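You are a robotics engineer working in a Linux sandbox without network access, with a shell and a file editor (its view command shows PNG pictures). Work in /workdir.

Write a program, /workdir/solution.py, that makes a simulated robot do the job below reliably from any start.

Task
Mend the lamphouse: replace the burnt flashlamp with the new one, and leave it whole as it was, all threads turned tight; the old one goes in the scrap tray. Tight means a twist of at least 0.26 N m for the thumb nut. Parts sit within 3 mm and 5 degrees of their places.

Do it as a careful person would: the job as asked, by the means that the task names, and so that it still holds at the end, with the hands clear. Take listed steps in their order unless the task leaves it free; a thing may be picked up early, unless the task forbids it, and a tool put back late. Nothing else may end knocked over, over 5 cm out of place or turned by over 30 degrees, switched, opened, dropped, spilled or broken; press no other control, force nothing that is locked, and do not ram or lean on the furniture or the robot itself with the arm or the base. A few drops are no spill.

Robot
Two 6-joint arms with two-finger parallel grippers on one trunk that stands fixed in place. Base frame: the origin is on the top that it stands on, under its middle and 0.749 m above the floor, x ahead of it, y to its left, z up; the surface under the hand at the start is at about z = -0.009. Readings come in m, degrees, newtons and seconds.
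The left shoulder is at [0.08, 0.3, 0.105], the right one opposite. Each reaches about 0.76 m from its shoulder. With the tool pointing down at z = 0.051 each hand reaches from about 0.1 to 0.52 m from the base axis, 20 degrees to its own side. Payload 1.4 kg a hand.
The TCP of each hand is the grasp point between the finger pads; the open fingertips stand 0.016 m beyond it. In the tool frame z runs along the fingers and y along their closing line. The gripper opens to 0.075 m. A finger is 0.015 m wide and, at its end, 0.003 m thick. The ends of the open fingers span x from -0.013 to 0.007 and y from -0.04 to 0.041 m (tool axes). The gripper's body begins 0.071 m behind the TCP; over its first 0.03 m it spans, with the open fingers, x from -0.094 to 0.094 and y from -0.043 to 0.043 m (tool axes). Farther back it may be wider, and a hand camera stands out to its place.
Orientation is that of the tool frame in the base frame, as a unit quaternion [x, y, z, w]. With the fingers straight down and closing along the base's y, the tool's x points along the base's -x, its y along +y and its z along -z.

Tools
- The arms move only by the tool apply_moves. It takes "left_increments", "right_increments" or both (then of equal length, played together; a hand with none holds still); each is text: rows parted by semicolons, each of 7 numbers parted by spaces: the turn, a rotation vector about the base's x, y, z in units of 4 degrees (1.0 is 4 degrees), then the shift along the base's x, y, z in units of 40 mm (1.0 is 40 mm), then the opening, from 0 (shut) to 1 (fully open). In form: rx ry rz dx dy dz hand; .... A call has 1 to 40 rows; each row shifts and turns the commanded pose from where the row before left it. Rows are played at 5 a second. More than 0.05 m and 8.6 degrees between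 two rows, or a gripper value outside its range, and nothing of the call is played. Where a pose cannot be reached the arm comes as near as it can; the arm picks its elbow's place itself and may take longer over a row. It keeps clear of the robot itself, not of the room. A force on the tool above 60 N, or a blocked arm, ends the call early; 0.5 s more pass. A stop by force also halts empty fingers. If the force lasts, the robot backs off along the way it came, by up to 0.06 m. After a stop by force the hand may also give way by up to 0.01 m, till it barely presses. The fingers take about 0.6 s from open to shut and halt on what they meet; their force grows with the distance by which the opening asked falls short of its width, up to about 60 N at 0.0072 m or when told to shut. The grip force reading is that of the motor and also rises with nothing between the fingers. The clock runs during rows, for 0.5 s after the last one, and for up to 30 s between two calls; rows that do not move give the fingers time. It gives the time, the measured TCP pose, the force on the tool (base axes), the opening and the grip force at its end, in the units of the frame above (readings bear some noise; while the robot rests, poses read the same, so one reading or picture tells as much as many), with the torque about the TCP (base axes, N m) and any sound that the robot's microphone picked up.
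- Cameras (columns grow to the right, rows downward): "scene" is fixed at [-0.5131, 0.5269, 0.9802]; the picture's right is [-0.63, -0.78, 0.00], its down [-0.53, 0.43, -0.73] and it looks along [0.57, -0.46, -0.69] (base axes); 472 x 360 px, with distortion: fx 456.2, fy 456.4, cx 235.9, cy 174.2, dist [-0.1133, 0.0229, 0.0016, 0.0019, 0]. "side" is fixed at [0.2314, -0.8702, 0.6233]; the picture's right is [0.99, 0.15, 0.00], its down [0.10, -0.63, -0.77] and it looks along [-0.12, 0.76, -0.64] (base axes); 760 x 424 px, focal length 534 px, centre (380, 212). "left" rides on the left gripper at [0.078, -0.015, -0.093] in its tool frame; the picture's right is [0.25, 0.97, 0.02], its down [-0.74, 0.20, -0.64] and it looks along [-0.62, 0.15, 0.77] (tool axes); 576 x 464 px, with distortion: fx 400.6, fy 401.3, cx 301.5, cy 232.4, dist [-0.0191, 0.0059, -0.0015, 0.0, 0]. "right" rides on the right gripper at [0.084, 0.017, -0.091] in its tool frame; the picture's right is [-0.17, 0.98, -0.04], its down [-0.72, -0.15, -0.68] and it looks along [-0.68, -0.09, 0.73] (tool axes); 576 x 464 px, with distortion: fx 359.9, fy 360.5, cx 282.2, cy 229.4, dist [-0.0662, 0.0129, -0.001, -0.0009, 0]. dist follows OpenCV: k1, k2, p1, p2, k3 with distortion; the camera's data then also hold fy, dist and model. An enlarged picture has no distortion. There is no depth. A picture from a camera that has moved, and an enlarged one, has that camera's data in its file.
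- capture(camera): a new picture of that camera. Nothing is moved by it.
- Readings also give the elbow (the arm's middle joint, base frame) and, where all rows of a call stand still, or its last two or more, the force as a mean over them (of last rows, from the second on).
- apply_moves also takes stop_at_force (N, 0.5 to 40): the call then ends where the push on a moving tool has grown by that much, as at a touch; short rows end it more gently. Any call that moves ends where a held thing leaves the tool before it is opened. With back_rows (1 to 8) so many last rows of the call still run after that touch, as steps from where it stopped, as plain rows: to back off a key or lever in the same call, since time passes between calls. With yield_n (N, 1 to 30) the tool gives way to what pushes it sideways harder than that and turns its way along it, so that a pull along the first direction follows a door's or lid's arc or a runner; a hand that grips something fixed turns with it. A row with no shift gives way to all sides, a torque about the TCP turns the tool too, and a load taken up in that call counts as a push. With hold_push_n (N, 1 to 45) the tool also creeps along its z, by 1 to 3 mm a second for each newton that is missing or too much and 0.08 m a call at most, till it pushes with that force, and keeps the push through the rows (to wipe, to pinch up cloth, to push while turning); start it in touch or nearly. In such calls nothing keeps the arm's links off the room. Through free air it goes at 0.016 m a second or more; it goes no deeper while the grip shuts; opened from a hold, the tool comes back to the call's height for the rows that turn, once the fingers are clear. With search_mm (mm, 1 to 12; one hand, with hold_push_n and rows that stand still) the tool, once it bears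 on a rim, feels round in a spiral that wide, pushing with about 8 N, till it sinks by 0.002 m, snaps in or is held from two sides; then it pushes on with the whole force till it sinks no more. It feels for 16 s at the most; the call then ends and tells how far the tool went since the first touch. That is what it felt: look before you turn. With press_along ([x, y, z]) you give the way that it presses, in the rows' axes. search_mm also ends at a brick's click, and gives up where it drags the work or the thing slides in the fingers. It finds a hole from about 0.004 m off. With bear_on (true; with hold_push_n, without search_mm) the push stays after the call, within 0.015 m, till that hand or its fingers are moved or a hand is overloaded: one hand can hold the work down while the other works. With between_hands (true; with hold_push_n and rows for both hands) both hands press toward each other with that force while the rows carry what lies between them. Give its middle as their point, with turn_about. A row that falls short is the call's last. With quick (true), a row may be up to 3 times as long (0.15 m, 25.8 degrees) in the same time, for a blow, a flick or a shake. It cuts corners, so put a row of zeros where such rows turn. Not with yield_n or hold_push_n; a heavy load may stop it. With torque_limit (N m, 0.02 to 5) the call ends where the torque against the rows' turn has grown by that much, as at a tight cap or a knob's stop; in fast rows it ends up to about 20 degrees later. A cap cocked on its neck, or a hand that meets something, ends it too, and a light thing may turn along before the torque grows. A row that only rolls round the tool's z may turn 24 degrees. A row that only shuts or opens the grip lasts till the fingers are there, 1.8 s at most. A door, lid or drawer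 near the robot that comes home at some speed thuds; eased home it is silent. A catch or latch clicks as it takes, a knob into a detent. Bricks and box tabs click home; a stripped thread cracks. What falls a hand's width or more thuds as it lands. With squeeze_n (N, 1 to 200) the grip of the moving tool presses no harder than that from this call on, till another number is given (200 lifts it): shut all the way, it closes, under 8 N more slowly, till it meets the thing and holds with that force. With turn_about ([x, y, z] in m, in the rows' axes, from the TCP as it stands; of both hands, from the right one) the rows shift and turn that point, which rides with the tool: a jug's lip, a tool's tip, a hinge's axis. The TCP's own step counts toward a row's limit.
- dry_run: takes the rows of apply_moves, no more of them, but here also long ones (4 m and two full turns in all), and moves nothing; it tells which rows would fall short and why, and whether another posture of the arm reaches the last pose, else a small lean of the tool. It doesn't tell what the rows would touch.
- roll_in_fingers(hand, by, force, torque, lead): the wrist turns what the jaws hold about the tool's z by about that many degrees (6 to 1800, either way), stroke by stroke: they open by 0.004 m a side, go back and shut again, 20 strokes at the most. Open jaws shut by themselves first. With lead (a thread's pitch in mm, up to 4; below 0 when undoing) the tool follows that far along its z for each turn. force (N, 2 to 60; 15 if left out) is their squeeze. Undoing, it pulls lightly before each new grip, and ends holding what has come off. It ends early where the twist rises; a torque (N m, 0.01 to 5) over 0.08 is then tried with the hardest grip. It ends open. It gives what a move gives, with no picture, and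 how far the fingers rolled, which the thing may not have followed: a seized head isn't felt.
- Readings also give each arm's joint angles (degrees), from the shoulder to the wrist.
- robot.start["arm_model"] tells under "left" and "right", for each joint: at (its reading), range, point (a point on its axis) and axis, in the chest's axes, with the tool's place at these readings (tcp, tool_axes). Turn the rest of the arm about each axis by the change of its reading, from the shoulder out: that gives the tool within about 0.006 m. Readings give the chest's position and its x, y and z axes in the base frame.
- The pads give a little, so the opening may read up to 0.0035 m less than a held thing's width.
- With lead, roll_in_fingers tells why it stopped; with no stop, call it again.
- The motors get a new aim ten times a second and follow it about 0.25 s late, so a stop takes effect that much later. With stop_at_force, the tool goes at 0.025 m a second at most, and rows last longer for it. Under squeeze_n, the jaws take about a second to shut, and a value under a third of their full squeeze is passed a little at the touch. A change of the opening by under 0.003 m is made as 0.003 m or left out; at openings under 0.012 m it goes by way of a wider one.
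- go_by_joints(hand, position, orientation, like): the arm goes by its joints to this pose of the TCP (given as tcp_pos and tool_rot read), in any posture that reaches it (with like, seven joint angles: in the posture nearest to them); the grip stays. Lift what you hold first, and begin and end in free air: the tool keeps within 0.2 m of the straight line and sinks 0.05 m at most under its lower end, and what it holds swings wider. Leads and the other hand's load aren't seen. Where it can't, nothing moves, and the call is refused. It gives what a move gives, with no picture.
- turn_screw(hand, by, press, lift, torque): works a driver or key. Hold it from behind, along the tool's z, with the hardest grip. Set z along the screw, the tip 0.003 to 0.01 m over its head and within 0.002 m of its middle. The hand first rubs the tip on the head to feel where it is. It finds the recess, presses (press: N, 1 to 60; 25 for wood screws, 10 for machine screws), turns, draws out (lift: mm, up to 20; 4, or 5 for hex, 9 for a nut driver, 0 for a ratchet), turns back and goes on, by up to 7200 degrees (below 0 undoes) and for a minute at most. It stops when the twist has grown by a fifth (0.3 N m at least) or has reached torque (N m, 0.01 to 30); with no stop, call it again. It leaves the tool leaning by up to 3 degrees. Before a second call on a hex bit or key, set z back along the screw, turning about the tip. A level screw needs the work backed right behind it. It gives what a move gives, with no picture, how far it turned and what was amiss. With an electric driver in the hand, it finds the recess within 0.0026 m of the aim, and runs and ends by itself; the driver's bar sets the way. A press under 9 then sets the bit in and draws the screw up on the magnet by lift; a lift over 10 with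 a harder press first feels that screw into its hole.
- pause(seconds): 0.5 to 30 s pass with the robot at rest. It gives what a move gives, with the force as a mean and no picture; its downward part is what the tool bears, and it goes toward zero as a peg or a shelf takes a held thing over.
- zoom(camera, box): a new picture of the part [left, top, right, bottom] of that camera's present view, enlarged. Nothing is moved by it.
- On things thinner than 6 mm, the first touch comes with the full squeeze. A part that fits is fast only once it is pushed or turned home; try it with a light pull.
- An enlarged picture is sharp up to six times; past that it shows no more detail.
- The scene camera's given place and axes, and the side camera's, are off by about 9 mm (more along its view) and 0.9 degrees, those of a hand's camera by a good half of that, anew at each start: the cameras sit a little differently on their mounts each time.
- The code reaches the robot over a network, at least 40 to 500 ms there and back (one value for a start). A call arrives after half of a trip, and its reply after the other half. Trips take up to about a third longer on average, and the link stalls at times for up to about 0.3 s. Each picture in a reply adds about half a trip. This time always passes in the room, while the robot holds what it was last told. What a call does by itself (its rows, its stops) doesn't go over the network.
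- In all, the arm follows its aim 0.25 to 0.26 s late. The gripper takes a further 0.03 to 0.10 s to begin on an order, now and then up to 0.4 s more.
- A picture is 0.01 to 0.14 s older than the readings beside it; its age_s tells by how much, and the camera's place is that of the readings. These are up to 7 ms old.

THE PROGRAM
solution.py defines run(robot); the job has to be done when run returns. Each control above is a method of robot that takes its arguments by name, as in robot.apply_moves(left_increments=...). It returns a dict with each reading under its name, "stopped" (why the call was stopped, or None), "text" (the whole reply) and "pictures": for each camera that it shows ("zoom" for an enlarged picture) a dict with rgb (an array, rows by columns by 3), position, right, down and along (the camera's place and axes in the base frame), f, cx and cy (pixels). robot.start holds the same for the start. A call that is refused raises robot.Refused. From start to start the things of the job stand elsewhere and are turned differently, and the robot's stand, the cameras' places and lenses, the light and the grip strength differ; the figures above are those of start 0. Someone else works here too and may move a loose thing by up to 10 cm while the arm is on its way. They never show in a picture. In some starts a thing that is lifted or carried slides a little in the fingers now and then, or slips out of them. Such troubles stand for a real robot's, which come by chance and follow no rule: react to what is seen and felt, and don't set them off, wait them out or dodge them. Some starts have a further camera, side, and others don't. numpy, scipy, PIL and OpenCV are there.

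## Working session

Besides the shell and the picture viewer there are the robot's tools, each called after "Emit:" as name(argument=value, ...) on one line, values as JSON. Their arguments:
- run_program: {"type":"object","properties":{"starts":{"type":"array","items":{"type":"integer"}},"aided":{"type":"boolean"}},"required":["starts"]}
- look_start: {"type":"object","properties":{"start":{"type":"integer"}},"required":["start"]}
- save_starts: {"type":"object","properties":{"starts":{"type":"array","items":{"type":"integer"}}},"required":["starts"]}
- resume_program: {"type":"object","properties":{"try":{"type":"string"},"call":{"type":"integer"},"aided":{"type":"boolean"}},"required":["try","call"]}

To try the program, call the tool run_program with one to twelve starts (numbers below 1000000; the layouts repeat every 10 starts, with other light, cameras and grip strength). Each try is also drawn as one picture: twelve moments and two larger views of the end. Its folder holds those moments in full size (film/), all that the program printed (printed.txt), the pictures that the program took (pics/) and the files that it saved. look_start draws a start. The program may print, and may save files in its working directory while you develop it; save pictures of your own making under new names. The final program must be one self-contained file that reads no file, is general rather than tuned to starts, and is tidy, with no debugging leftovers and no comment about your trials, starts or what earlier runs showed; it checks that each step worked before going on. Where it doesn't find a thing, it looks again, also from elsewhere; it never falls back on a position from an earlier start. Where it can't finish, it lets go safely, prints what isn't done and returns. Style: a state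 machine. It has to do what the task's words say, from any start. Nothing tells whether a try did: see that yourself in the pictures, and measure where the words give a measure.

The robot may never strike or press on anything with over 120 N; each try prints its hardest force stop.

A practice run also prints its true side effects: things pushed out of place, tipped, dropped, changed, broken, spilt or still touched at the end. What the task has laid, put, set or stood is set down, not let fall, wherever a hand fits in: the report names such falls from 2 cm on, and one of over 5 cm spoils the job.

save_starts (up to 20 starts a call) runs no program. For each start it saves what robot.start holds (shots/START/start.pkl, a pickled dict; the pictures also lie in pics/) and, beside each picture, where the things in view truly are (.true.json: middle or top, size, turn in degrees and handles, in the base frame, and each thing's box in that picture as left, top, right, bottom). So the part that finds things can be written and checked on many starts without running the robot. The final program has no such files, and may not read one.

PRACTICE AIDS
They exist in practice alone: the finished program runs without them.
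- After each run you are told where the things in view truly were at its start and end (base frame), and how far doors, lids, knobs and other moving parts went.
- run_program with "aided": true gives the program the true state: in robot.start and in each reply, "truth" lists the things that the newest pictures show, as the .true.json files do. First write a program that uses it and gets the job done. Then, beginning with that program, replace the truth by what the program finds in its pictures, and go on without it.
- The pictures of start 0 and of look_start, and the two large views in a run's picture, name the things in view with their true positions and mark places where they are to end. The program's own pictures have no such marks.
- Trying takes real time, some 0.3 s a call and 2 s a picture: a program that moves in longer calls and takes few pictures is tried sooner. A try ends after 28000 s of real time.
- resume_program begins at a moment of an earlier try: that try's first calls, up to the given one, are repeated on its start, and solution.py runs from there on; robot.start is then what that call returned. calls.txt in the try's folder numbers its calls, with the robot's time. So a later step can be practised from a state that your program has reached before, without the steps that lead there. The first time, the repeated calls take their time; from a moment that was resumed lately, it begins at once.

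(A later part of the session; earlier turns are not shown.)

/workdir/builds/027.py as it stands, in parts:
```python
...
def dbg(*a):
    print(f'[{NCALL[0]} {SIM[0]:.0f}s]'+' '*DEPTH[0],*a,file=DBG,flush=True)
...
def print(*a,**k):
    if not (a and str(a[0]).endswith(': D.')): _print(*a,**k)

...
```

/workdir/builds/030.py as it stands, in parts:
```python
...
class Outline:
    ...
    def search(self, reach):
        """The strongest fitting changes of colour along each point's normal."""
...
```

```bash
cd /workdir && cat src/70_eyes.py src/40_belief.py
```

```text
# ----------------------------------------------------------------------------- finding and watching things

OVERVIEW = np.array([42, -15, 76, 85, 90, 0]) * DEG
SPARSE = np.s_[35:-25:8, 35:-35:8]
ANYWHERE = spread((60, 60, 0.2), (0.1, 0.1, 10))
PROPPED = spread((60, 60, 8), (8, 6, 10))


def surroundings(points):
    return np.vstack([points + 0.012 * way for way in (EX, -EX, EY, -EY, -2 * EZ)])


class Eyes:
    """Finds things, and keeps what is believed of them true to the pictures."""

    def __init__(self, room):
        self.room, self.belief = room, room.belief
        self.bare = np.zeros(CHART.shape[:2], bool)
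        self.vantages = {arm: [] for arm in room.arms}
        self.acquainted = []

    def match(self, picture, camera, things, within=0.05):
        return self.belief.match(picture, camera, things, self.room.screens(things), within)

    def fit(self, picture, camera, thing, least=0.55):
        """Fits a thing's pile, allowing for more and more movement. Gives the accepted match, or None."""
        lowest, before, best = thing.lowest(), (self.belief.x, self.belief.P), None
        for slip, toll in ((0.1, 0), (3, 0.15), (10, 0.3)):
            if lowest is self.room.tray:
                self.belief.loosen(lowest.size, [0.004 * slip, 0.004 * slip, 0])
            if lowest.parent is self.belief:
                lowest.doubt((slip, slip, 0), (0, 0, 0.6 * slip))
            else:
                lowest.doubt((2 * slip, 0.1, slip), (0.3, 2 * slip, 0.2))
            match = self.match(picture, camera, self.room.pile(thing))
            self.belief.x, self.belief.P = before
            if match.good(least) and (best is None or match.beats(best, toll)):
                best = match
            if match.good(0.75) and match.surprise < 4:
                break
        if best:
            best.accept()
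        return best

    def look(self, arm, thing=None, around=None):
        """Looks from where the hand is at its load and at a thing. Tells whether that was seen."""
        picture, match = arm.camera.shoot(around), None
        for each in [each for each in (arm.held, thing) if each]:
            match = self.fit(picture, arm.camera, each)
        return bool(match) and match.share(thing or arm.held) > 0.45

    def glance(self, arm):
        """Looks at all that stands in view, and notes where the table is bare."""
        view = View(self.room, arm.camera)
        for thing in (self.room.body, self.room.cradle, self.room.tray, self.room.leaflet):
            if thing.parent:
                match = self.match(view.picture, arm.camera, self.room.pile(thing))
                if match.good(0.65) and match.merit() > 4:
                    match.accept()
        self.bare |= view.bare()

    def measure_fingers(self, arm):
        """Learns from the fingers' outlines how the camera sits on the hand."""
        for gap in (0, OPEN):
            arm.grip(gap)
            match = self.match(arm.camera.shoot(), arm.camera, [arm])
            if match.good(0.5):
                match.accept()

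    def overview(self):
        """Raises both hands above everything, and takes pictures from there and from the room."""
        for arm in self.room.arms:
            if self.room.leaflet.parent:
                self.room.go(arm, OVERVIEW)
            else:
                risen = np.concatenate([arm.q[:1], OVERVIEW[1:]])
                arm.follow(np.vstack([self.room.stretch(arm, arm.q, risen), self.room.stretch(arm, risen, OVERVIEW)]))
        return [View(self.room, owner.camera) for owner in (*self.room.arms, self.room)]

    def take_vantage(self, arm, points, weights=1.0):
        """Takes a hand to a new place from where its camera sees these points well."""
        self.room.make_way(arm)
        postures = self.room.roaming(arm)
        postures = postures[arm.read_pose(postures)[:, 2, 3] > 0.135]
        camera = arm.camera.pose(q=postures)
        local = apply(inv(camera), points)
        pixels = arm.camera.lens.project(local)
        seen = arm.camera.lens.shows(pixels, 25) & (local[..., 2] > 0.05)
        seen[seen] = ~self.room.blind_spots(arm)[tuple(pixels[seen].astype(int).T[::-1])]
        worth = seen * weights * (0.3 + ramp(norm(local), 0.6, 0.2))
        worth /= worth.sum(1).max() + 1e-9
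        cost = 0.5 * norm((postures - arm.q) * JOINT_EFFORT)
        for earlier in self.vantages[arm][-3:]:
            cost += 0.6 * ramp(norm(offset(earlier, camera) * (1, 1, 1, 0.1, 0.1, 0.1)), 0.16, 0)
        some = np.argsort(cost - worth.sum(1))[:200]
        some = some[self.room.clearance(arm, postures[some]) > (0.02 if self.vantages[arm] else 0.03)][:30]
        if not len(some):
            raise Trouble(f"the {arm.name} has no place to look from")
        for k in some:
            screens = [(thing.solid, inv(camera[k]) @ thing.placed()) for thing in self.room.known([arm.held])]
            worth[k] *= first_hit(screens, unit(local[k]))[0] > norm(local[k]) - 0.04
        best = some[np.argmin(cost[some] - worth[some].sum(1))]
        self.room.go(arm, postures[best])
        self.vantages[arm].append(camera[best])

    def inspect(self, arm, thing):
        """Looks at a thing from near by, and from a second place if need be."""
        for _ in range(2):
            self.take_vantage(arm, thing.rim(0.04))
            if self.look(arm, thing):
                self.glance(arm)
                return True
        return False

    def acquaint(self, arm):
        """Learns an arm's errors by looking at the lamphouse from several sides."""
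        if arm not in self.acquainted:
            for _ in range(3):
                if not self.inspect(arm, self.room.body):
                    self.find(self.room.body)
            self.acquainted.append(arm)

    def suppose(self, thing, place, rest):
        yaw, thing.tilt = rest
        thing.put(self.belief, place @ spin(EZ, yaw), ANYWHERE)

    def try_rests(self, view, thing, place):
        """A match for each way in which a thing can lie at a place on the table."""
        for rest in thing.rests:
            self.suppose(thing, place, rest)
            yield self.match(view.picture, view.camera, self.room.pile(thing), within=0.018)

    def spot(self, views, thing, wrong=()):
        """Puts a thing where the pictures show it best. Gives the view that does, or None."""
        found = []
        for score, place, view in [(*guess, view) for view in views for guess in view.guesses(thing)]:
            self.suppose(thing, place, thing.rests[0])
            if all(norm((place - T)[:2, 3]) > 0.03 for T in wrong) and self.room.likely(thing):
                found += [(score + match.share(), place, rest, match, view)
                          for rest, match in zip(thing.rests, self.try_rests(view, thing, place)) if match.good(0.35)]
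        if not found:
            thing.parent = None
            return None
        _, place, rest, match, view = max(found, key=lambda each: each[0])
        self.suppose(thing, place, rest)
        match.accept()
        return view

    def close_view(self, arm, part):
        self.take_vantage(arm, part.rim(0.04))
        return View(self.room, arm.camera, surroundings(part.rim()))

    def lying(self, arm, part, place):
        """Makes out from several sides which way up a part lies on the table. Tells whether it is seen to."""
        merits, shares = 0, []
        for _ in range(3):
            matches = list(self.try_rests(self.close_view(arm, part), part, place))
            merits = merits + np.array([match.merit() for match in matches])
            shares.append([match.share() for match in matches])
            best = merits.argmax()
            self.suppose(part, place, part.rests[best])
            if matches[best].good(0.35):
                matches[best].accept()
        return np.median(shares, 0)[best] > 0.55

    def propped(self, arm, part, place):
        """Makes out how a part lies with one end up on something. Tells whether several views agree on it."""
        view, found, part.tilt = self.close_view(arm, part), [], 0
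        for T in place @ spin(EY, np.arange(-24, 25, 8) * DEG):
            part.put(self.belief, raised(T, -apply(T, part.solid.corners)[:, 2].min()), PROPPED)
            found.append((self.match(view.picture, arm.camera, [part], within=0.025), part.base))
        match, part.base = max(found, key=lambda each: each[0].merit())
        if match.good(0.55):
            match.accept()
        return match.good(0.55) and self.inspect(arm, part) and self.inspect(arm, part)

    def study(self, arm, thing):
        """Makes out how a thing lies where it is supposed. Tells whether it is seen there."""
        if not isinstance(thing, Part) or thing.parent is not self.belief:
            return self.inspect(arm, thing)
        place = flat(apply(thing.pose(), thing.middle()) * (1, 1, 0) + thing.lift(), bearing(thing.pose()[:, 0]))
        lying = self.lying(arm, thing, place)
        if thing in self.room.nuts or self.room.elbow_room(thing) > (-0.001 if lying else 0.02):
            return lying
        return self.propped(arm, thing, place)

    def nearest_arm(self, point):
        return min(self.room.arms, key=lambda arm: norm(point - arm.base) + (0.2 if arm.held else 0))

    def find(self, thing):
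        """Seeks a thing on the table, most of all around where it was, till a close look confirms it."""
        places = apply(self.belief.pose(), CHART[SPARSE].reshape(-1, 3))
        if thing.parent is None:
            unseen = (1.1 - self.bare[SPARSE].ravel()) * np.exp(-((places[:, 0] - 0.2) / 0.12) ** 2)
            unseen *= np.min([other.distance(places) for other in self.room.known()], 0) > 0.02
        else:
            unseen = 0.02 + np.exp(-(norm((places - thing.pose()[:3, 3])[:, :2]) / 0.12) ** 2)
            thing.heading = bearing(thing.pose()[:, 0])
        wrong = []
        for attempt in range(8):
            thing.parent = None
            if attempt == 2:
                views = self.overview()
            else:
                arm = self.nearest_arm(places[np.argmax((cdist(places, places) < 0.15) @ unseen)])
                self.take_vantage(arm, places, unseen)
                views = [View(self.room, arm.camera), View(self.room, self.room.camera, places[unseen > unseen.mean()])]
                unseen *= 1 - 0.8 * views[0].chart(0.01)[1][SPARSE].ravel()
            if self.spot(views, thing, wrong):
                if self.study(self.nearest_arm(thing.pose()[:3, 3]), thing):
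                    return
                wrong.append(thing.base)
        thing.parent = None
        raise Trouble(f"the {thing.name} is nowhere to be seen")

    def survey(self):
        """Finds the leaflet, the lamphouse, the tray and the cradle."""
        room = self.room
        if not room.body.parent:
            for arm in room.arms:
                self.measure_fingers(arm)
            views = self.overview()
            for thing in (room.leaflet, room.body, room.tray, room.cradle):
                thing.parent = None
                first = self.spot(views, thing)
                for view in [view for view in views if first and view is not first]:
                    match = self.match(view.picture, view.camera, room.pile(thing))
                    if match.good(0.6) and match.merit() > 4:
                        match.accept()
            for view in views:
                self.bare |= view.bare()
        for thing in (room.body, room.tray, room.cradle):
            if not (thing.parent and self.inspect(self.nearest_arm(thing.pose()[:3, 3]), thing)):
                self.find(thing)


# ----------------------------------------------------------------------------- what the robot believes

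class Belief:
    """One Kalman filter over the errors of arms and cameras, the parts' scale and the things' poses."""

    def __init__(self):
        self.x, self.P = np.zeros(0), np.zeros((0, 0))
        self.random = np.random.default_rng(0)
        self.table_slot = self.add([0.008])

    def add(self, sigma):
        slot = slice(len(self.x), len(self.x) + len(sigma))
        self.x, self.P = np.pad(self.x, (0, len(sigma))), np.pad(self.P, (0, len(sigma)))
        self.loosen(slot, sigma)
        return slot

    def loosen(self, slot, sigma, keep=1.0):
        """Keeps that share of what is known of a slot, and adds doubt."""
        self.x, self.P = self.x.copy(), self.P.copy()
        self.x[slot] *= keep
        self.P[slot] *= keep
        self.P[:, slot] *= keep
        self.P[slot, slot] += np.diag(np.square(sigma))

    def value(self, slot, x=None):
        return (self.x if x is None else x)[..., slot]

    def pose(self, x=None):
        """The frame of the table's top."""
        return pose(EZ * (self.value(self.table_slot, x) - 0.007))

    def match(self, picture, camera, things, screens, within):
        """Fits the things' edges to those within that distance. Nothing is believed until the Match is accepted."""
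        def seen(x, which):
            back = inv(camera.pose(x))
            return np.array([back @ thing.placed(x) for thing in which])

        def outlines(x):
            placed = list(zip([thing.solid for thing in things + screens], seen(x, things + screens)))
            return [Outline(picture, solid, T, placed) for solid, T in placed[:len(things)]]

        root = np.linalg.cholesky(self.P + 1e-14 * np.eye(len(self.x)))
        z, reach = np.zeros(len(self.x)), None
        while True:
            x = self.x + root @ z
            lines = outlines(x)
            shown = [k for k, line in enumerate(lines) if line.count]
            if sum(line.count for line in lines) < 12:
                return Match(self, things, lines)
            changes = np.moveaxis(seen(x + 1e-3 * root.T, things) - seen(x, things)[:, None], 1, -1)[:, :3] / 1e-3
            slopes = np.vstack([lines[k].slopes(changes[k]) for k in shown])
            blur = np.mean([lines[k].blur for k in shown])
            widest = np.clip(within * picture.focal[0] / np.median(norm(lines[shown[0]].points)), 8, 80)
            reach = reach / 2.2 if reach else np.clip(2.5 * np.percentile(norm(slopes), 85), 6 * blur, widest)
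            for k in shown:
                lines[k].search(max(reach, 3 * blur))
            place, strength, weight = [np.concatenate([getattr(lines[k], name) for k in shown])
                                       for name in ("place", "strength", "weight")]
            ways = np.linalg.eigh(slopes.T @ slopes)[1][:, -6 * len(shown):]
            slopes = slopes @ ways
            starts = self.random.normal(size=(int(2 * reach) if reach > 4 * blur else 0, ways.shape[1]))
            starts *= np.minimum(1.2, 0.4 * reach / np.sqrt(np.square(starts @ slopes.T).mean(1)))[:, None]
            step, trust = align(slopes, place, strength, weight, -z @ ways,
                                np.vstack([np.zeros(ways.shape[1]), starts]),
                                np.geomspace(max(reach / 4, blur), max(reach / 25, blur), 14))
            z = z + ways @ step
            if reach < 3 * blur:
                break
        x = self.x + root @ z
        known = ways @ ((slopes.T * (0.5 * trust / blur ** 2)) @ slopes) @ ways.T
        return Match(self, things, outlines(x), x, root @ np.linalg.solve(np.eye(len(z)) + known, root.T), norm(z))


class Match:
    """A fit to one picture: the belief it leads to, and which of the expected edges were found."""

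    def __init__(self, belief, things, lines, x=None, P=None, surprise=0.0):
        self.belief, self.lines, self.x, self.P, self.surprise = belief, lines, x, P, surprise
        self.tally = {thing: np.zeros((2, 2)) for thing in things}
        for thing, line in zip(things, lines):
            if line.count and x is not None:
                groups = np.stack([line.lengthwise, ~line.lengthwise], 1)
                self.tally[thing] = np.array([line.weight * line.support(), line.weight]) @ groups

    def count(self, *things):
        """The edges found and expected, each lengthwise and crosswise."""
        return sum(self.tally[thing] for thing in things or self.tally)

    def share(self, *things):
        found, expected = self.count(*things)
        return ((found + 3 * found.sum() / (expected.sum() + 0.5)) / (expected + 3)).min()

    def merit(self):
        found, expected = self.count().sum(1)
        return 2 * found - expected

    def beats(self, other, share):
        """Whether it finds clearly more edges than another fit does."""
        return self.merit() > other.merit() + 2 + share * min(self.count()[1].sum(), 30)

    def good(self, least):
        return self.share() >= least and self.surprise < 7

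    def accept(self):
        self.belief.x, self.belief.P = self.x, (self.P + self.P.T) / 2


class Thing:
    """A solid whose pose is known against a parent: the table, another thing or a hand.

    Without a parent it has yet to be found. size is the slot of its scale. Its mark is the patch
    of colour by which it is sought: stuff, length, width and height over the table in mm. It is
    sought within a quarter turn of its heading. On the table it lies in one of its rests: turned
    by a yaw, and tipped about its own x by a tilt."""

    def __init__(self, belief, name, solid, size, mark=None):
        self.belief, self.name, self.solid, self.size, self.mark = belief, name, solid, size, mark
        self.parent, self.base, self.heading = None, np.eye(4), -TURN / 4
        self.rests, self.tilt = [(0, 0)], 0
        self.slot = belief.add(spread(1, 1))

    def put(self, parent, base, sigma):
        """Against another thing, base is given at scale 1."""
        self.parent, self.base = parent, base
        self.belief.loosen(self.slot, sigma, keep=0)

    def doubt(self, shift, turn):
        self.belief.loosen(self.slot, spread(shift, turn))

    def scales(self, x=None):
        return np.ones(3) + self.belief.value(self.size, x)

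    def scale(self):
        return self.scales().mean()

    def spot(self, base, x=None):
        """The pose in the room of a place on this thing."""
        return self.pose(x) @ pose(self.scales(x) * base[..., :3, 3], base[..., :3, :3])

    def pose(self, x=None):
        origin = self.parent.spot(self.base, x) if isinstance(self.parent, Thing) else self.parent.pose(x) @ self.base
        return origin @ nudge(self.belief.value(self.slot, x)) @ self.tipped(self.tilt * (self.parent is self.belief))

    def middle(self):
        return np.mean(self.solid.bounds(), 0) * self.scale()

    def tipped(self, tilt):
        """Its pose on the table at this tilt, against the pose in which it would stand there."""
        if not tilt:
            return np.eye(4)
        T = spin(EX, tilt) @ pose(-self.middle())
        return raised(T, -apply(T, self.solid.corners * self.scale())[:, 2].min())

    def placed(self, x=None):
        """The map from the solid's own measures into the room."""
        return self.pose(x) @ pose(R=self.scales(x)[..., None] * np.eye(3))

    def rim(self, step=0.015):
        return apply(self.placed(), self.solid.frame(step))

    def distance(self, points):
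        return self.solid.distance(apply(np.linalg.inv(self.placed()), points)) * self.scale()

    def lift(self):
        """How far over the table its frame is when it lies there."""
        return max(-self.solid.bounds()[0][2], 0) * EZ

    def lowest(self):
        """The thing at the bottom of the pile that this one is in."""
        return self.parent.lowest() if isinstance(self.parent, Thing) else self


class Part(Thing):
    """A thing that the hands take, by its width and with the fingertips at the height tips.

    It belongs at seat on the lamphouse, and is guided for the last way down, which is entry.
    sway tells how much it tends to shift and tip between the fingers. Its heaves are the ways to
    tip it back: the hand's yaw against it, the hand's lean as it grips, and how far it can turn."""

    def __init__(self, *described, seat, entry, width, tips, squeeze, sway=1.0, round_about=False):
        super().__init__(*described)
        self.seat, self.entry, self.width, self.tips, self.squeeze = pose(seat), entry, width, tips, squeeze
        self.turns = spin(EZ, np.linspace(0, TURN, 18 if round_about else 2, endpoint=False))
        self.sway, self.haunts, self.heaves = sway, [], []

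    def opening(self):
        return self.width * self.scale() + 0.015


class Camera:
    """A camera on an arm or in the room, whose given place is a little off."""

    def __init__(self, robot, belief, name, arm=None):
        self.robot, self.belief, self.name, self.arm = robot, belief, name, arm
        self.lens = Picture(robot.capture(camera=name)["pictures"][name])
        self.mount = inv(arm.read_pose(arm.q)) @ self.lens.given if arm else self.lens.given
        self.slot = belief.add(spread((4, 4, 6), 0.3) if arm else spread((7, 7, 12), 0.9))

    def pose(self, x=None, q=None):
        bracket = self.arm.pose(x, q) @ inv(Arm.TO_FINGERS) if self.arm else np.eye(4)
        return bracket @ self.mount @ nudge(self.belief.value(self.slot, x))

    def shoot(self, points=None):
        """A new picture, enlarged around these points of the room if there are any."""
        if points is None:
            data = self.robot.capture(camera=self.name)["pictures"][self.name]
        else:
            size = self.lens.size
            pixels = np.clip(self.lens.project(apply(inv(self.pose()), points)), 0, size)
            half = size / 2 * np.clip(((np.ptp(pixels, axis=0) + 30) / size).max(), 1 / 6, 0.9)
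            middle = np.clip((pixels.min(0) + pixels.max(0)) / 2, half, size - half)
            box = [int(v) for v in (*(middle - half), *(middle + half))]
            data = self.robot.zoom(camera=self.name, box=box)["pictures"]["zoom"]
        picture = Picture(data, self.lens.gain)
        if self.arm:
            self.arm.note(picture.given @ inv(self.mount))
        return picture
```

```bash
cd /workdir && cat src/10_geometry.py src/25_shapes.py; cat dev/hooks.py
```

```text
"""Replaces the burnt flashlamp in the lamphouse.

Job, at the end of this file, is the state machine. Its steps use Eyes, which fit models of the things to the
pictures, Hands and Spanner, which carry parts and turn nuts, and Room, which finds free ways for the arms.
"""

import cv2
import numpy as np
from scipy import ndimage
from scipy.sparse.csgraph import dijkstra
from scipy.spatial import ConvexHull
from scipy.spatial.distance import cdist
from scipy.spatial.transform import Rotation

MM = 0.001
DEG = np.pi / 180
TURN = 2 * np.pi
EX, EY, EZ = np.eye(3)


class Trouble(Exception):
    """A step did not work out."""


# ----------------------------------------------------------------------------- rigid motions
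# Poses are 4 x 4 matrices. These functions also take stacks of their arguments.

def rot(v):
    v = np.asarray(v, float)
    return Rotation.from_rotvec(v.reshape(-1, 3)).as_matrix().reshape(v.shape + (3,))


def rotvec(R):
    w = np.stack([R[..., 2, 1] - R[..., 1, 2], R[..., 0, 2] - R[..., 2, 0], R[..., 1, 0] - R[..., 0, 1]], -1)
    return unit(w) * np.arctan2(norm(w), R[..., 0, 0] + R[..., 1, 1] + R[..., 2, 2] - 1)[..., None]


def pose(p=(0, 0, 0), R=np.eye(3)):
    T = np.zeros(np.broadcast_shapes(np.shape(p)[:-1], R.shape[:-2]) + (4, 4))
    T[..., :3, :3], T[..., :3, 3], T[..., 3, 3] = R, p, 1
    return T


def inv(T):
    R = T[..., :3, :3].swapaxes(-1, -2)
    return pose(-(R @ T[..., :3, 3:])[..., 0], R)


def nudge(d):
    """The pose that shifts by d[:3] and turns by d[3:]."""
    return pose(d[..., :3], rot(d[..., 3:]))


def offset(A, B):
    """The d for which A @ nudge(d) is B."""
    D = inv(A) @ B
    return np.concatenate([D[..., :3, 3], rotvec(D)], -1)


def apply(T, points):
    return np.asarray(points) @ T[..., :3, :3].swapaxes(-1, -2) + (T[..., None, :3, 3] if T.ndim > 2 else T[:3, 3])


def spin(axis, angle):
    return pose(R=rot(np.multiply.outer(angle, axis)))


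def flat(p, yaw):
    return pose(p) @ spin(EZ, yaw)


def downward(p, yaw):
    """A tool pose that points down, with its camera toward yaw."""
    return flat(p, yaw) @ spin(EX, np.pi)


def raised(T, height):
    return pose(np.multiply.outer(height, EZ)) @ T


def spun_like(T, axis, model):
    """T, turned about its own axis so that it lies as much like the model as it can."""
    first = np.roll(axis, 1)
    second, D = np.cross(axis, first), (inv(T) @ model)[:3, :3]
    return T @ spin(axis, np.arctan2(second @ D @ first - first @ D @ second, first @ D @ first + second @ D @ second))


def between(A, B, shift, turn=7 * DEG):
    """Poses along the straight way from A to B, without A."""
    d = offset(A, B)
    count = int(max(norm(d[:3]) / shift, norm(d[3:]) / turn)) + 1
    return A @ nudge(np.outer(np.arange(1, count + 1) / count, d))


def bearing(v):
    return np.arctan2(v[..., 1], v[..., 0])


def wrap(angle, period=TURN):
    return (angle + period / 2) % period - period / 2


def norm(v):
    return np.linalg.norm(v, axis=-1)


def unit(v):
    return v / (norm(v)[..., None] + 1e-30)


def ramp(x, low, high):
    return np.clip((x - low) / (high - low), 0, 1)


def combinations(*choices):
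    """One column for each list of choices, with a row for every way to combine them."""
    return [grid.ravel() for grid in np.meshgrid(*choices, indexing="ij")]


def spread(shift, turn):
    """Six standard deviations from millimetres and degrees, each one number or three."""
    return np.concatenate([np.ones(3) * shift * MM, np.ones(3) * turn * DEG])


# Measures of the lamphouse at scale 1, in metres. A part's frame lies under its middle, with x along
# its length; a lamp's frame lies on its axis.
STUD_X = 0.085
STUD_TOP = 0.0813
LAMP_Z = 0.048
HOOD_Z = 0.034
PLATE_Z = 0.062
NUT_Z = 0.070
CRADLE_Z = 0.020
TRAY_Z = 0.011
PITCH = 0.001
THREAD = 0.0055


def pockets(solid, x, y, z, stuff):
    """Adds the two pockets that take a lamp's caps."""
    for end in (-1, 1):
        solid.box((end * x[0], end * x[2]), (-y[1], y[1]), z[:2], stuff, 0.5, foot=1)
        solid.box((end * x[1], end * x[2]), (-y[1], y[1]), z[1:], stuff, 0.5)
        for side in (-1, 1):
            solid.box((end * x[0], end * x[1]), (side * y[0], side * y[1]), z[1:], stuff, 0.5)
    return solid


def body_shape():
    body = Solid().box((-115, 115), (-44.8, 44.8), (0.5, 11.5), DARK, foot=0.3)
    body.box((-100, 100), (-26, 26), (11.5, 34), PLAIN)
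    for end in (-1, 1):
        body.rod((end * 85, 0, 34), (end * 85, 0, 80.3), 3, PLAIN, 0.6, rims=(0, 0))
        body.ring((end * 85, 0, 81.3), EZ, 2, PLAIN, hole=True)
        body.rod((end * 70, 26, 20.2), (end * 70, 41.4, 20.2), 4.25, GOLD, rims=(0, 1))
        body.line((-40, end * 6.1, 34), (40, end * 6.1, 34), EZ, EZ, PLAIN, 0.5)
        body.line((end * 39.7, -26, 34), (end * 39.7, 26, 34), EZ, EZ, PLAIN, 0.5)
    return pockets(body, (45.25, 60.95, 63.9), (6.65, 9.3), (34, 42.5, 49), GOLD)


def cradle_shape():
    cradle = Solid().box((-70, 70), (-23.9, 23.9), (0.5, 4.8), BLUE, foot=0.3)
    return pockets(cradle, (46.1, 62.1, 66), (7.05, 10.9), (4.8, 14, 20), BLUE)


def lamp_shape():
    lamp = Solid().rod((-42, 0, 0), (42, 0, 0), 5, PLAIN, 0.6, rims=(0, 0))
    for end in (-1, 1):
        lamp.rod((end * 42.9, 0, 0), (end * 58.9, 0, 0), 5.9, PLAIN, bevel=1).ring((end * 60, 0, 0), end * EX, 5, PLAIN)
    return lamp


def hood_shape():
    hood = Solid().box((-71, 71), (-16.85, 16.85), (0, 27.8), GOLD, foot=0.3)
    for side in (-1, 1):
        hood.line((-65, side * 10.7, 0), (65, side * 10.7, 0), -EZ, -EZ, PLAIN)
        hood.line((side * 65, -10.7, 0), (side * 65, 10.7, 0), -EZ, -EZ, PLAIN)
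    return hood


def plate_shape():
    plate = Solid().box((-100, 100), (-21.9, 21.9), (0.3, 8), ORANGE, foot=0.7)
    for y in (-13.5, -4.5, 4.5, 13.5):
        plate.box((-45, 45), (y - 1.35, y + 1.35), (8, 18), ORANGE, 0.4)
    for x in (-85, 85):
        plate.ring((x, 0, 8), EZ, 3.9, PLAIN, hole=True)
    return plate


def nut_shape():
    nut = Solid().rod((0, 0, 5.9), (0, 0, 16), 13.7, DARK).rod((0, 0, 0), (0, 0, 5.9), 7, DARK, 0.3, rims=(1, 0))
    return nut.ring((0, 0, 16.3), EZ, 3.1, DARK, hole=True).ring((0, 0, 0.2), -EZ, 3.2, DARK, 2, hole=True)


def tray_shape():
    tray = Solid().box((-87, 87), (-47.5, 47.5), (0, 3), RED, 0)
    for side in (-1, 1):
        tray.box((side * 83, side * 87), (-47.5, 47.5), (0, 27), RED, 0)
        tray.box((-87, 87), (side * 43.5, side * 47.5), (0, 27), RED, 0)
        for z, face, weight in ((27, EZ, 0.6), (1, -EZ, 0.2)):
            tray.line((-78, side * 47.5, z), (78, side * 47.5, z), face, side * EY, RED, weight)
            tray.line((side * 87, -39, z), (side * 87, 39, z), face, side * EX, RED, weight)
    return tray


# The leaflet is an A3 sheet on a stand. LEAFLET_INK tells how dark its print is, in squares of 15 mm.
LEAFLET_LEAN = 28 * DEG
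LEAFLET_INK = """
    ..11212..1222121221.........
    .222322112221222221.........
    .2...1231.....3....214...12.
    .1...122...1..2...1122...11.
    ............................
    .........1.....131....542...
    .142....1221...2454...24651.
    .465431134321.23323..23333..
    ...2563...2331..23331.23423.
    .........................2..
    11....1...........111....1..
    23...481.........122312222..
    11...11..52.................
    ..1......57752....111111111.
    ..2.....24667753.1767777767.
    .14433.167655663.1776666677.
    .34333...147754441766777677.
    ..13432.....2575..233333333.
    .....1...........1..........
    ............................
"""


def on_leaflet(across, up):
    return np.stack(np.broadcast_arrays(across, up * np.sin(LEAFLET_LEAN) - 96.5, up * np.cos(LEAFLET_LEAN) + 1), -1)


def leaflet_shape():
    face = np.array([0, -np.cos(LEAFLET_LEAN), np.sin(LEAFLET_LEAN)])
    leaflet = Solid().hull([corner for x in (-210, 210)
                            for corner in (on_leaflet(x, 0), on_leaflet(x, 297), (x, 96.5, 0))], PLAIN)
    for left, right, low, high in ((-210, 210, 0, 297), (-201, 201, 7, 267), (-101.5, 52, 7, 138), (58, 195.5, 38, 92)):
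        corners = on_leaflet(np.array([left, right, right, left]), np.array([low, low, high, high]))
        for k in range(4):
            leaflet.line(corners[k - 1], corners[k], face, face, PLAIN, 0.3)
    return leaflet


def stand_shape():
    """The robot's own mast and the feet of its arms, in the base frame."""
    stand = Solid().rod((0, 0, -10), (0, 0, 50), 55, HAND, 0).rod((0, 0, 50), (0, 0, 115), 50, HAND, 0)
    stand.hull([(x + back, y, z) for x in (-24, 32) for y in (-28, 28) for back, z in ((0, 90), (-170, 600))], HAND)
    for y in (-300, 300):
        stand.box((22, 98), (y - 102, y + 102), (-10, 26), HAND, 0).rod((60, y, 26), (60, y, 140), 42, HAND, 0)
    return stand


def finger_shape(gap):
    """Both fingers and the rail above them, in the tool's frame."""
    sections = [(16, 7.4, -2.5, -0.83, 1.65, 0), (14, 7.7, -5.8, -0.83, 2.08, 0),
                (-11, 8.5, -27.3, -0.2, 6.32, 0.44), (-51.2, 9.6, -64.3, 2.92, 22.94, 1.43)]
    fingers, half = Solid(), gap / 2 / MM
    for side in (-1, 1):
        end, tip, waist, root = [[(front, side * (half + inner), z), (front - bevel, side * (half + outer), z),
                                  (back, side * (half + outer), z), (back, side * (half + inner), z)]
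                                 for z, front, back, inner, outer, bevel in sections]
        fingers.taper(end, tip, HAND, end=1).taper(tip, waist, HAND).taper(waist, root, HAND, 0.5)
        fingers.box((-105, 10.6), (side * half, side * (half + 24)), (-61, -51), HAND, 0)
    return fingers.box((-95, 9), (-45, 45), (-80, -55), HAND, 0)


def hand_balls(gap, camera_y):
    """Rows of centre and radius of balls that cover a hand, in the tool's frame."""
    half = gap / 2 / MM
    finger = [(3, 1, 17, 3.2), (-7, 1, 15, 3.2), (3, 1, 6, 5), (-10, 1, 6, 5), (3, 3, -8, 6), (-10, 3, -8, 6),
              (-22, 3, -8, 6), (0, 7, -28, 10), (-20, 7, -28, 10), (-38, 7, -28, 10),
              (-2, 12, -56, 17), (-32, 12, -56, 17), (-62, 12, -56, 17), (-93, 12, -58, 17)]
    balls = [(x, side * (half + y), z, radius) for side in (-1, 1) for x, y, z, radius in finger]
    balls += [(x, y, -80, 28) for x in (-75, -42, -10) for y in (-22, 22)]
    balls += [(-44, 0, -120, 40), (-44, 0, -160, 40), (35, camera_y / MM / 2, -115, 20), (88, camera_y / MM, -102, 24)]
    return np.array(balls) * MM


# ---- dev hooks
import pickle as _pk, time as _tm, os as _os, zlib as _zl, base64 as _b64, traceback as _tb, functools as _ft
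np.set_printoptions(precision=1,suppress=True,linewidth=200)
LOG=[]; DBG=open(_os.environ.get('DBG','dbg.txt'),'w'); NCALL=[0]; T0=_tm.time(); SIM=[0]; DEPTH=[0]; JOB=[None]; BLOB=None; STOP=None; OVERLAY=[None]
def dbg(*a):
    print(f'[{NCALL[0]} {SIM[0]:.0f}s]'+' '*DEPTH[0],*a,file=DBG,flush=True)
def _slim(r):
    r=dict(r); r.pop('text',None)
    if r.get('pictures'): r['pictures']={c:{k:v for k,v in d.items() if k!='rgb'} for c,d in r['pictures'].items()}
    return r
class Rec:
    def __init__(s,robot):
        s.r=robot; s.start=robot.start; s.Refused=robot.Refused; s.last=dict(robot.start); LOG.append(('start',{},_slim(robot.start)))
    def __getattr__(s,name):
        if name.startswith('__'): raise AttributeError(name)
        def f(**kw):
            try: r=getattr(s.r,name)(**kw)
            except s.Refused as e:
                NCALL[0]+=1; dbg('REFUSED',name,e); LOG.append((name,kw,{'refused':str(e)})); raise
            NCALL[0]+=1; LOG.append((name,kw,_slim(r))); s.last.update(r); SIM[0]=r.get('time_s',SIM[0])
            odd={k:v for k,v in r.items() if not k.startswith(('left_','right_','chest','truth','text','pictures','time_s','taken')) and v and 'joints allow' not in k}
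            if odd and not (name=='dry_run' and not any('short' in k for k in odd)): dbg('!',name,str(odd)[:230])
            return r
        return f
def dump(): _pk.dump(LOG,open('log.pkl','wb')); dbg('real s',int(_tm.time()-T0),'cpu',int(_tm.process_time()))
def truth(robot,name): return [t for t in robot.last.get('truth',[]) if t['name']==name]
def _name(a):
    if isinstance(a,Arm): return a.side[0].upper()
    if isinstance(a,Thing): return a.name.replace(' ','_')
    if isinstance(a,Belief): return 'table'
    if isinstance(a,(bool,np.bool_)): return str(a)
    if isinstance(a,(float,int,np.floating)): return '%.4g'%a
    return ''
def _trace(cls,*names,after=None):
    for n in names:
        raw=cls.__dict__[n]; fn=raw.__func__ if isinstance(raw,staticmethod) else raw
        def w(*a,_fn=fn,_n=n,**k):
            if not after: dbg(_n,*[x for x in map(_name,a) if x])
            DEPTH[0]+=1
            try: r=_fn(*a,**k)
            except Trouble as e:
                if not getattr(e,'told',0): dbg('TROUBLE',e); e.told=1
                raise
            finally: DEPTH[0]-=1
            if after: dbg(_n,*[x for x in map(_name,a) if x],'->',_name(r),after(r,*a,**k))
            return r
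        setattr(cls,n,staticmethod(w) if isinstance(raw,staticmethod) else w)
_mm=lambda d:np.round(d/spread(1,1),1)
_match=Belief.match
def _m(self,picture,camera,things,screens,within):
    m=_match(self,picture,camera,things,screens,within)
    tag=' '.join(f'{t.name.split()[-1][-5:]}={m.share(t):.2f}/{m.count(t)[1].sum():.0f}' for t in things if m.count(t)[1].sum()>0)
    d=np.zeros(6) if m.x is None else offset(inv(things[0].pose())@camera.pose()@pose((0,0,.13)),inv(things[0].pose(m.x))@camera.pose(m.x)@pose((0,0,.13)))/spread(1,1)
    dbg(f'~fit {camera.name} {m.share():.2f} z={m.surprise:.1f} d={np.linalg.norm(d[:3]):.1f}mm/{np.linalg.norm(d[3:]):.1f} |',tag)
    if OVERLAY[0]: OVERLAY[0](picture,m,tag)
    elif m.x is not None and not _os.environ.get('DBG'):
        d=picture.__dict__.setdefault('fits',{}); key=things[0].name
        if key not in d or m.merit()>d[key][0]+3:
            d[key]=(m.merit(),[(o.pixels,o.support()) for o in m.lines if o.count],tag); im=np.clip(picture.rgb,0,255).astype(np.uint8)
            for _,ls,_ in d.values():
                for px,su in ls:
                    for p,v in zip(px,su): cv2.circle(im,tuple(int(round(x*8)) for x in p),6,(0,255,0) if v>0.2 else (255,0,255),-1,cv2.LINE_AA,3)
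            cv2.putText(im,f'{NCALL[0]} '+' '.join(v[2] for v in d.values()),(3,12),0,0.38,(255,255,0),1)
            cv2.imwrite(f'o{NCALL[0]:04d}{camera.name[0]}.jpg',im[:,:,::-1],[cv2.IMWRITE_JPEG_QUALITY,85])
    return m
Belief.match=_m
_trace(Eyes,'overview','inspect','acquaint','find','survey','take_vantage')
_trace(Eyes,'spot',after=lambda r,s,v,t,*a:(t.pose()[:3,3]/MM,round(bearing(t.pose()[:,0])/DEG)) if r else '')
_trace(Room,'go','rest')
_trace(Hands,'approach','refind','straddle','pick','lay','insert','release','back_off','place','bring','set_aside')
_trace(Hands,'clasp',after=lambda r,s,a,p:'gap %.1f of %.1f'%(a.gap/MM,p.width*p.scale()/MM))
_trace(Hands,'adopt',after=lambda r,s,a,p,t,h:f'hold {_mm(offset(spin(EX,np.pi),a.hold()))} q {a.q/DEG}')
_trace(Hands,'draw_up',after=lambda r,s,a,*x,**k:'push %.1f'%a.push())
_trace(Hands,'touch_down',after=lambda r,a,t:f'push {a.push():.1f} off {_mm(offset(t,a.pose()))}')
_trace(Hands,'wriggle',after=lambda r,a,*x,**k:f'z {a.pose()[2,3]/MM:.1f}')
_trace(Arm,'settle',after=lambda r,a,t,**k:_mm(offset(t,a.pose())))
_trace(Spanner,'undo','run_down','draw_to','regrip','loosen')
_trace(Spanner,'let_go',after=lambda r,s:'')
_trace(Hands,'seek','tip_back','let_sink','abandon')
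def _tr(t,rb):
    ts=truth(rb,TRUE.get(t.name,t.name)); c=apply(t.pose(),t.middle())
    b=min(ts,key=lambda u:norm(u['centre']-c)) if ts else None
    return f"tilt {t.tilt/DEG:.0f} at {np.round(c/MM)}"+(f" TRUE tilt {b['tilt']} d {np.round((c-b['centre'])/MM)}" if b else '')
_trace(Eyes,'study',after=lambda r,s,a,t:_tr(t,a.robot))
_trace(Eyes,'propped',after=lambda r,s,a,t,p:'pitch %.0f roll %.0f'%tuple(np.arcsin(t.pose()[2,:2])/DEG))
_trace(Spanner,'alone','braced',after=lambda r,s,*a:f'{s.arm.side} {s.low/DEG:.0f}..{s.high/DEG:.0f}')
_trace(Spanner,'turn',after=lambda r,s,*a,**k:f'{r} angle {s.angle/DEG:.0f} h {s.height()/MM:.2f} tw {s.twist():.2f} ({s.torques()[0]:.2f} {s.torques()[1]:.2f}) gap {s.arm.gap/MM:.1f} off {_mm(offset(s.tool(s.angle),s.arm.pose()))[:5]} F {np.array(s.arm.robot.last[s.arm.side+"_force"]).round().astype(int)}')
class _P(_pk.Pickler):
    def persistent_id(s,o):
        if isinstance(o,Rec): return 'robot'
        if isinstance(o,np.ndarray) and o.ndim==3 and o.dtype==np.float32 and o.size>1e5: return 'nothing'
        if isinstance(o,type) and globals().get(o.__name__) is o and o.__module__==Belief.__module__: return o.__name__
def save_state(obj,name):
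    with open(name,'wb') as f: _P(f).dump(obj)
def load_state(robot,raw):
    import io
    class U(_pk.Unpickler):
        def persistent_load(s,k): return robot if k=='robot' else None if k=='nothing' else globals()[k]
    return U(io.BytesIO(raw)).load()
TRUE={'lamphouse':'lamphouse body','first thumb nut':'thumb nut','second thumb nut':'thumb nut'}
def compare(job):
    out=[]
    for t in job.room.known([job.room.stand]):
        c=apply(t.placed(),np.mean(t.solid.bounds(),0)); ts=truth(job.robot,TRUE.get(t.name,t.name))
        if ts:
            b=min(ts,key=lambda u:norm(u['centre']-c)); out.append('%s %s'%(t.name.split()[-1][-5:],np.round((c-b['centre'])/MM).astype(int))+(' tilt%d'%b['tilt'] if b['tilt'] and 'flash' not in t.name else ''))
    if out: dbg('ERR',' '.join(out))
class _Stop(BaseException): pass
_step=Job.step
def _s(self):
    if STOP is not None and self.state>=STOP: raise _Stop
    DEPTH[0]=0; compare(self); dbg('=====',self.state,self.STATES[self.state][0],'failures',self.failures,'scale %.3f'%self.room.body.scale())
    if not _os.environ.get('DBG'): save_state(self,f'state{NCALL[0]}.pkl')
    return _step(self)
Job.step=_s
def run(robot):
    robot=Rec(robot)
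    try:
        JOB[0]=load_state(robot,_zl.decompress(_b64.b64decode(BLOB))) if BLOB else Job(robot)
        JOB[0].run()
    except _Stop: pass
    except Exception: dbg(_tb.format_exc()); print(_tb.format_exc()[-150:])
    finally:
        print('sim',SIM[0],'calls',NCALL[0],'real',int(_tm.time()-T0),'cpu',int(_tm.process_time()))
        if not _os.environ.get('DBG'): dump()
```

```bash
cd /workdir && ls runs | tail -60 | tr '\n' ' '; cat dev/build.py dev/slip.py dev/fk.sh dev/g.sh dev/ed.py; df -h /workdir | tail -1
```

```text
023_start79 023_start80 023_start81 023_start82 024_start40 024_start41 024_start42 024_start43 024_start45 024_start46 024_start47 024_start48 024_start49 025_start40 025_start41 025_start42 025_start43 025_start45 025_start46 025_start47 025_start48 025_start49 025_start61 026_start50 026_start51 026_start52 026_start53 026_start55 026_start56 026_start57 026_start58 026_start59 026_start60 026_start62 026_start63 027_start51 027_start52 027_start54 027_start55 027_start58 027_start60 027_start61 027_start62 027_start65 027_start66 027_start68 027_start69 028_start83 028_start84 028_start85 028_start86 028_start87 028_start88 028_start89 028_start90 028_start91 028_start92 028_start93 028_start94 029_start91 import sys,glob,zlib,base64,re,os,shutil
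s=''.join(open(f).read() for f in sorted(glob.glob('/workdir/src/*.py')))
for f in sys.argv[1:]:
    if f.endswith('.pkl'): s+='\nBLOB=%r\nNCALL[0]=%s\n'%(base64.b64encode(zlib.compress(open(f,'rb').read())),re.search(r'state(\d+)',f).group(1))
    elif '=' in f: s+='\n'+f+'\n'
    else: s+='\n'+open(f).read()
open('/workdir/solution.py','w').write(s.rstrip()+'\n'); compile(s,'solution.py','exec')
n=max(int(d[:3]) for d in os.listdir('/workdir/runs'))+1
os.makedirs('/workdir/builds',exist_ok=True); shutil.copy('/workdir/solution.py',f'/workdir/builds/{n:03d}.py'); print('built for run',n)
_sv=Job.survey
def _sv2(self): _sv(self); self.room.slippery=True
Job.survey=_sv2
#!/bin/bash
# fk.sh move : fake on all ten layouts
cd /workdir/dev; python3 fake.py ${1:--} 0 1 2 3 > /tmp/f1 2>&1 & python3 fake.py ${1:--} 5 6 7 8 9 > /tmp/f2 2>&1; wait; cat /tmp/f1 /tmp/f2 | tail -12 | sed -E 's/(plate|hood|hlamp|nut):[LR]-?[0-9]+ ?//g' | cut -c1-${W:-300}
#!/bin/bash
# g.sh run from to [regex]
awk -v a=$2 -v b=$3 '{n=substr($1,2)+0} n>=a&&n<=b' /workdir/runs/$1/dbg.txt | grep -E "${4:-.}" | grep -v -E "ERR|\] +(rest|go|acquaint|take_vantage) " | sed -E 's/turn [-0-9.e]+ ->  None//; s/ +/ /g; s/~fit (left|right)/~/; s/ [0-9]+s\]/]/' | cut -c1-${W:-130}
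def sub(f,*pairs):
    import glob
    f=glob.glob('/workdir/src/'+f+'*')[0] if '/' not in f else f
    s=open(f).read()
    for a,b in zip(pairs[::2],pairs[1::2]):
        if isinstance(a,tuple):
            assert s.count(a[0])==1,(f,a[0],s.count(a[0])); i=s.index(a[0]); j=s.index(a[1],i+1) if a[1] else len(s); s=s[:i]+b+s[j:]
        else:
            assert s.count(a)==1,(f,a,s.count(a)); s=s.replace(a,b)
    open(f,'w').write(s)
/dev/vda        252G   17G   65G  21% /
```

```bash
cd /workdir && for r in runs/028_*; do echo $r; cat $r/printed.txt | cut -c1-150; done; grep -l "turns along" runs/0{18,20,22,26,27}_*/dbg.txt
```

```text
runs/028_start83
The lamphouse is mended. The thumb nuts took 0.57 and 0.49 N m.
runs/028_start84
While trying to screw on the second thumb nut: the aim has moved.
While trying to tighten the first thumb nut: the lamphouse turns along with the first thumb nut.
The lamphouse is mended. The thumb nuts took 0.40 and 0.59 N m.
runs/028_start85
While trying to tighten the first thumb nut: the lamphouse turns along with the first thumb nut.
The lamphouse is mended. The thumb nuts took 0.52 and 0.51 N m.
runs/028_start86
While trying to fit the reflector hood: the aim has moved.
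While trying to draw the second thumb nut snug: the lamphouse turns along with the second thumb nut.
The lamphouse is mended. The thumb nuts took 0.46 and 0.92 N m.
runs/028_start87
The lamphouse is mended. The thumb nuts took 0.55 and 0.50 N m.
runs/028_start88
The lamphouse is mended. The thumb nuts took 0.45 and 0.55 N m.
runs/028_start89
While trying to lift off the reflector hood: there is no free way for the right hand.
While trying to fit the reflector hood: the aim has moved.
The lamphouse is mended. The thumb nuts took 0.59 and 0.56 N m.
runs/028_start90
The lamphouse is mended. The thumb nuts took 0.75 and 0.56 N m.
runs/028_start91
While trying to fit the clamp plate: the left hand was stopped: stopped in row 5 (left hand): the held thing left the tool; the commanded pose is now 
While trying to tighten the second thumb nut: the lamphouse turns along with the second thumb nut.
While trying to try both thumb nuts again: the right hand was stopped: out of reach.
While trying to get ready again: the right hand was stopped: out of reach.
While trying to get ready again: the right hand was stopped: out of reach.
While trying to get ready again: the right hand was stopped: out of reach.
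While trying to get ready again: the right hand was stopped: out of reach.
While trying to let go safely: the right hand was stopped: out of reach.
While trying to let go safely: the right hand was stopped: out of reach.
Not done: try both thumb nuts again; look the work over.
runs/028_start92
While trying to screw on the first thumb nut: the aim has moved.
While trying to tighten the first thumb nut: the first thumb nut isn't seen on its stud.
While trying to tighten the first thumb nut: the aim has moved.
While trying to tighten the first thumb nut: the lamphouse turns along with the first thumb nut.
While trying to try both thumb nuts again: the lamphouse turns along with the second thumb nut.
While trying to try both thumb nuts again: the lamphouse turns along with the second thumb nut.
While trying to try both thumb nuts again: the lamphouse turns along with the second thumb nut.
The lamphouse is mended. The thumb nuts took 0.45 and 0.66 N m.
runs/028_start93
While trying to screw on the first thumb nut: the aim has moved.
While trying to tighten the first thumb nut: the lamphouse turns along with the first thumb nut.
The lamphouse is mended. The thumb nuts took 0.71 and 0.97 N m.
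runs/028_start94
While trying to tighten the second thumb nut: the lamphouse turns along with the second thumb nut.
The lamphouse is mended. The thumb nuts took 0.57 and 0.57 N m.
runs/018_start34/dbg.txt
runs/018_start43/dbg.txt
runs/018_start45/dbg.txt
runs/018_start8/dbg.txt
runs/020_start57/dbg.txt
runs/020_start58/dbg.txt
runs/022_start63/dbg.txt
runs/022_start64/dbg.txt
runs/022_start65/dbg.txt
runs/022_start67/dbg.txt
```

```bash
cd /workdir && cat > /tmp/st.py <<'E'
import glob,re,collections
for f in sorted(glob.glob('runs/02[02]_*/dbg.txt')):
    L=open(f).read().split('\n'); out=[]
    for i,l in enumerate(L):
        if '=====' in l and int(l.split()[3])>=13: out.append('|%s:'%l.split()[3])
        if 'TROUBLE' in l and out: out.append('T!')
        if re.search(r'\] +turn ',l) and '~fit' in L[i+1]:
            j=i+1; sh=[]
            while '~fit' in L[j]:
                m=re.search(r'house=([\d.]+)/(\d+)',L[j]); tot=float(L[j].split('~fit')[1].split()[1]); sh.append((tot,float(m.group(1)) if m else 0,int(m.group(2)) if m else 0)); j+=1
            b=max(sh)
            out.append('.' if b[0]>=.55 and b[1]>.45 and len(sh)==1 else ',' if b[0]>=.55 and b[1]>.45 else f'({b[0]},{b[1]}/{b[2]})')
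    print(f[5:17],''.join(out))
E
python3 /tmp/st.py
```

```text
020_start50/ .,....|13:..|14:....|15:..,..|16:....|17:|18:
020_start51/ ......|13:.,,|14:,,.....|15:..|16:.........|17:|18:
020_start52/ .,,...|13:,.|14:..,,,|15:.,.|16:..........................|17:|18:
020_start53/ ......T!|13:..|14:....|15:...|16:........|17:|18:
020_start54/ ......|13:.|14:........|15:..|16:,,..|17:|18:
020_start55/ .,....|13:,|14:....,..|15:....|16:....|17:|18:
020_start56/ ......|13:..|14:.,.......|15:,.|16:..,,|17:|18:
020_start57/ ,,....T!|13:.|14:...,T!|14:..|15:..|16:..,,|17:|18:
020_start58/ ,..,..|13:,,,|14:,,,,T!|14:...|15:,.,.,..,.,|16:....,,|17:|18:
020_start59/ ......T!|13:.|14:.....|15:..........|16:....|17:|18:
020_start60/ .,.,..T!T!T!T!T!
020_start62/ ,,,...T!|13:..|14:.,............|15:....,,.|16:....|17:|18:
022_start53/ ......|13:..|14:.....|15:..|16:.........|17:|18:
022_start60/ .,.,..|13:.|14:,..,,,|15:,,.........,,|16:..,,,....|17:|18:
022_start61/ ......T!T!T!T!T!
022_start62/ ,,,...|13:..|14:..|15:,.,|16:..,..|17:|18:
022_start63/ ....,.|13:.|14:.,T!|14:.,|15:,,|16:.,,,|17:|18:
022_start64/ ..,...|13:.,..|14:,..,,T!|14:..|15:..,,,,|16:....,|17:|18:
022_start65/ ,,,,,,T!|13:..|14:......,.|15:.,,T!|15:..|16:....|17:|18:
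022_start66/ ...,..|13:..|14:....|15:..|16:.,...|17:|18:
022_start67/ ,,....|13:.|14:....,|15:,,T!|15:..|16:....|17:|18:
022_start68/ ......|13:..|14:.......|15:........|16:....|17:|18:
022_start69/ ......|13:.|14:.............|15:,..|16:,.,.|17:|18:
022_start70/ ...,..|13:,,,|14:,,,,,.|15:,,|16:..,,|17:|18:
```

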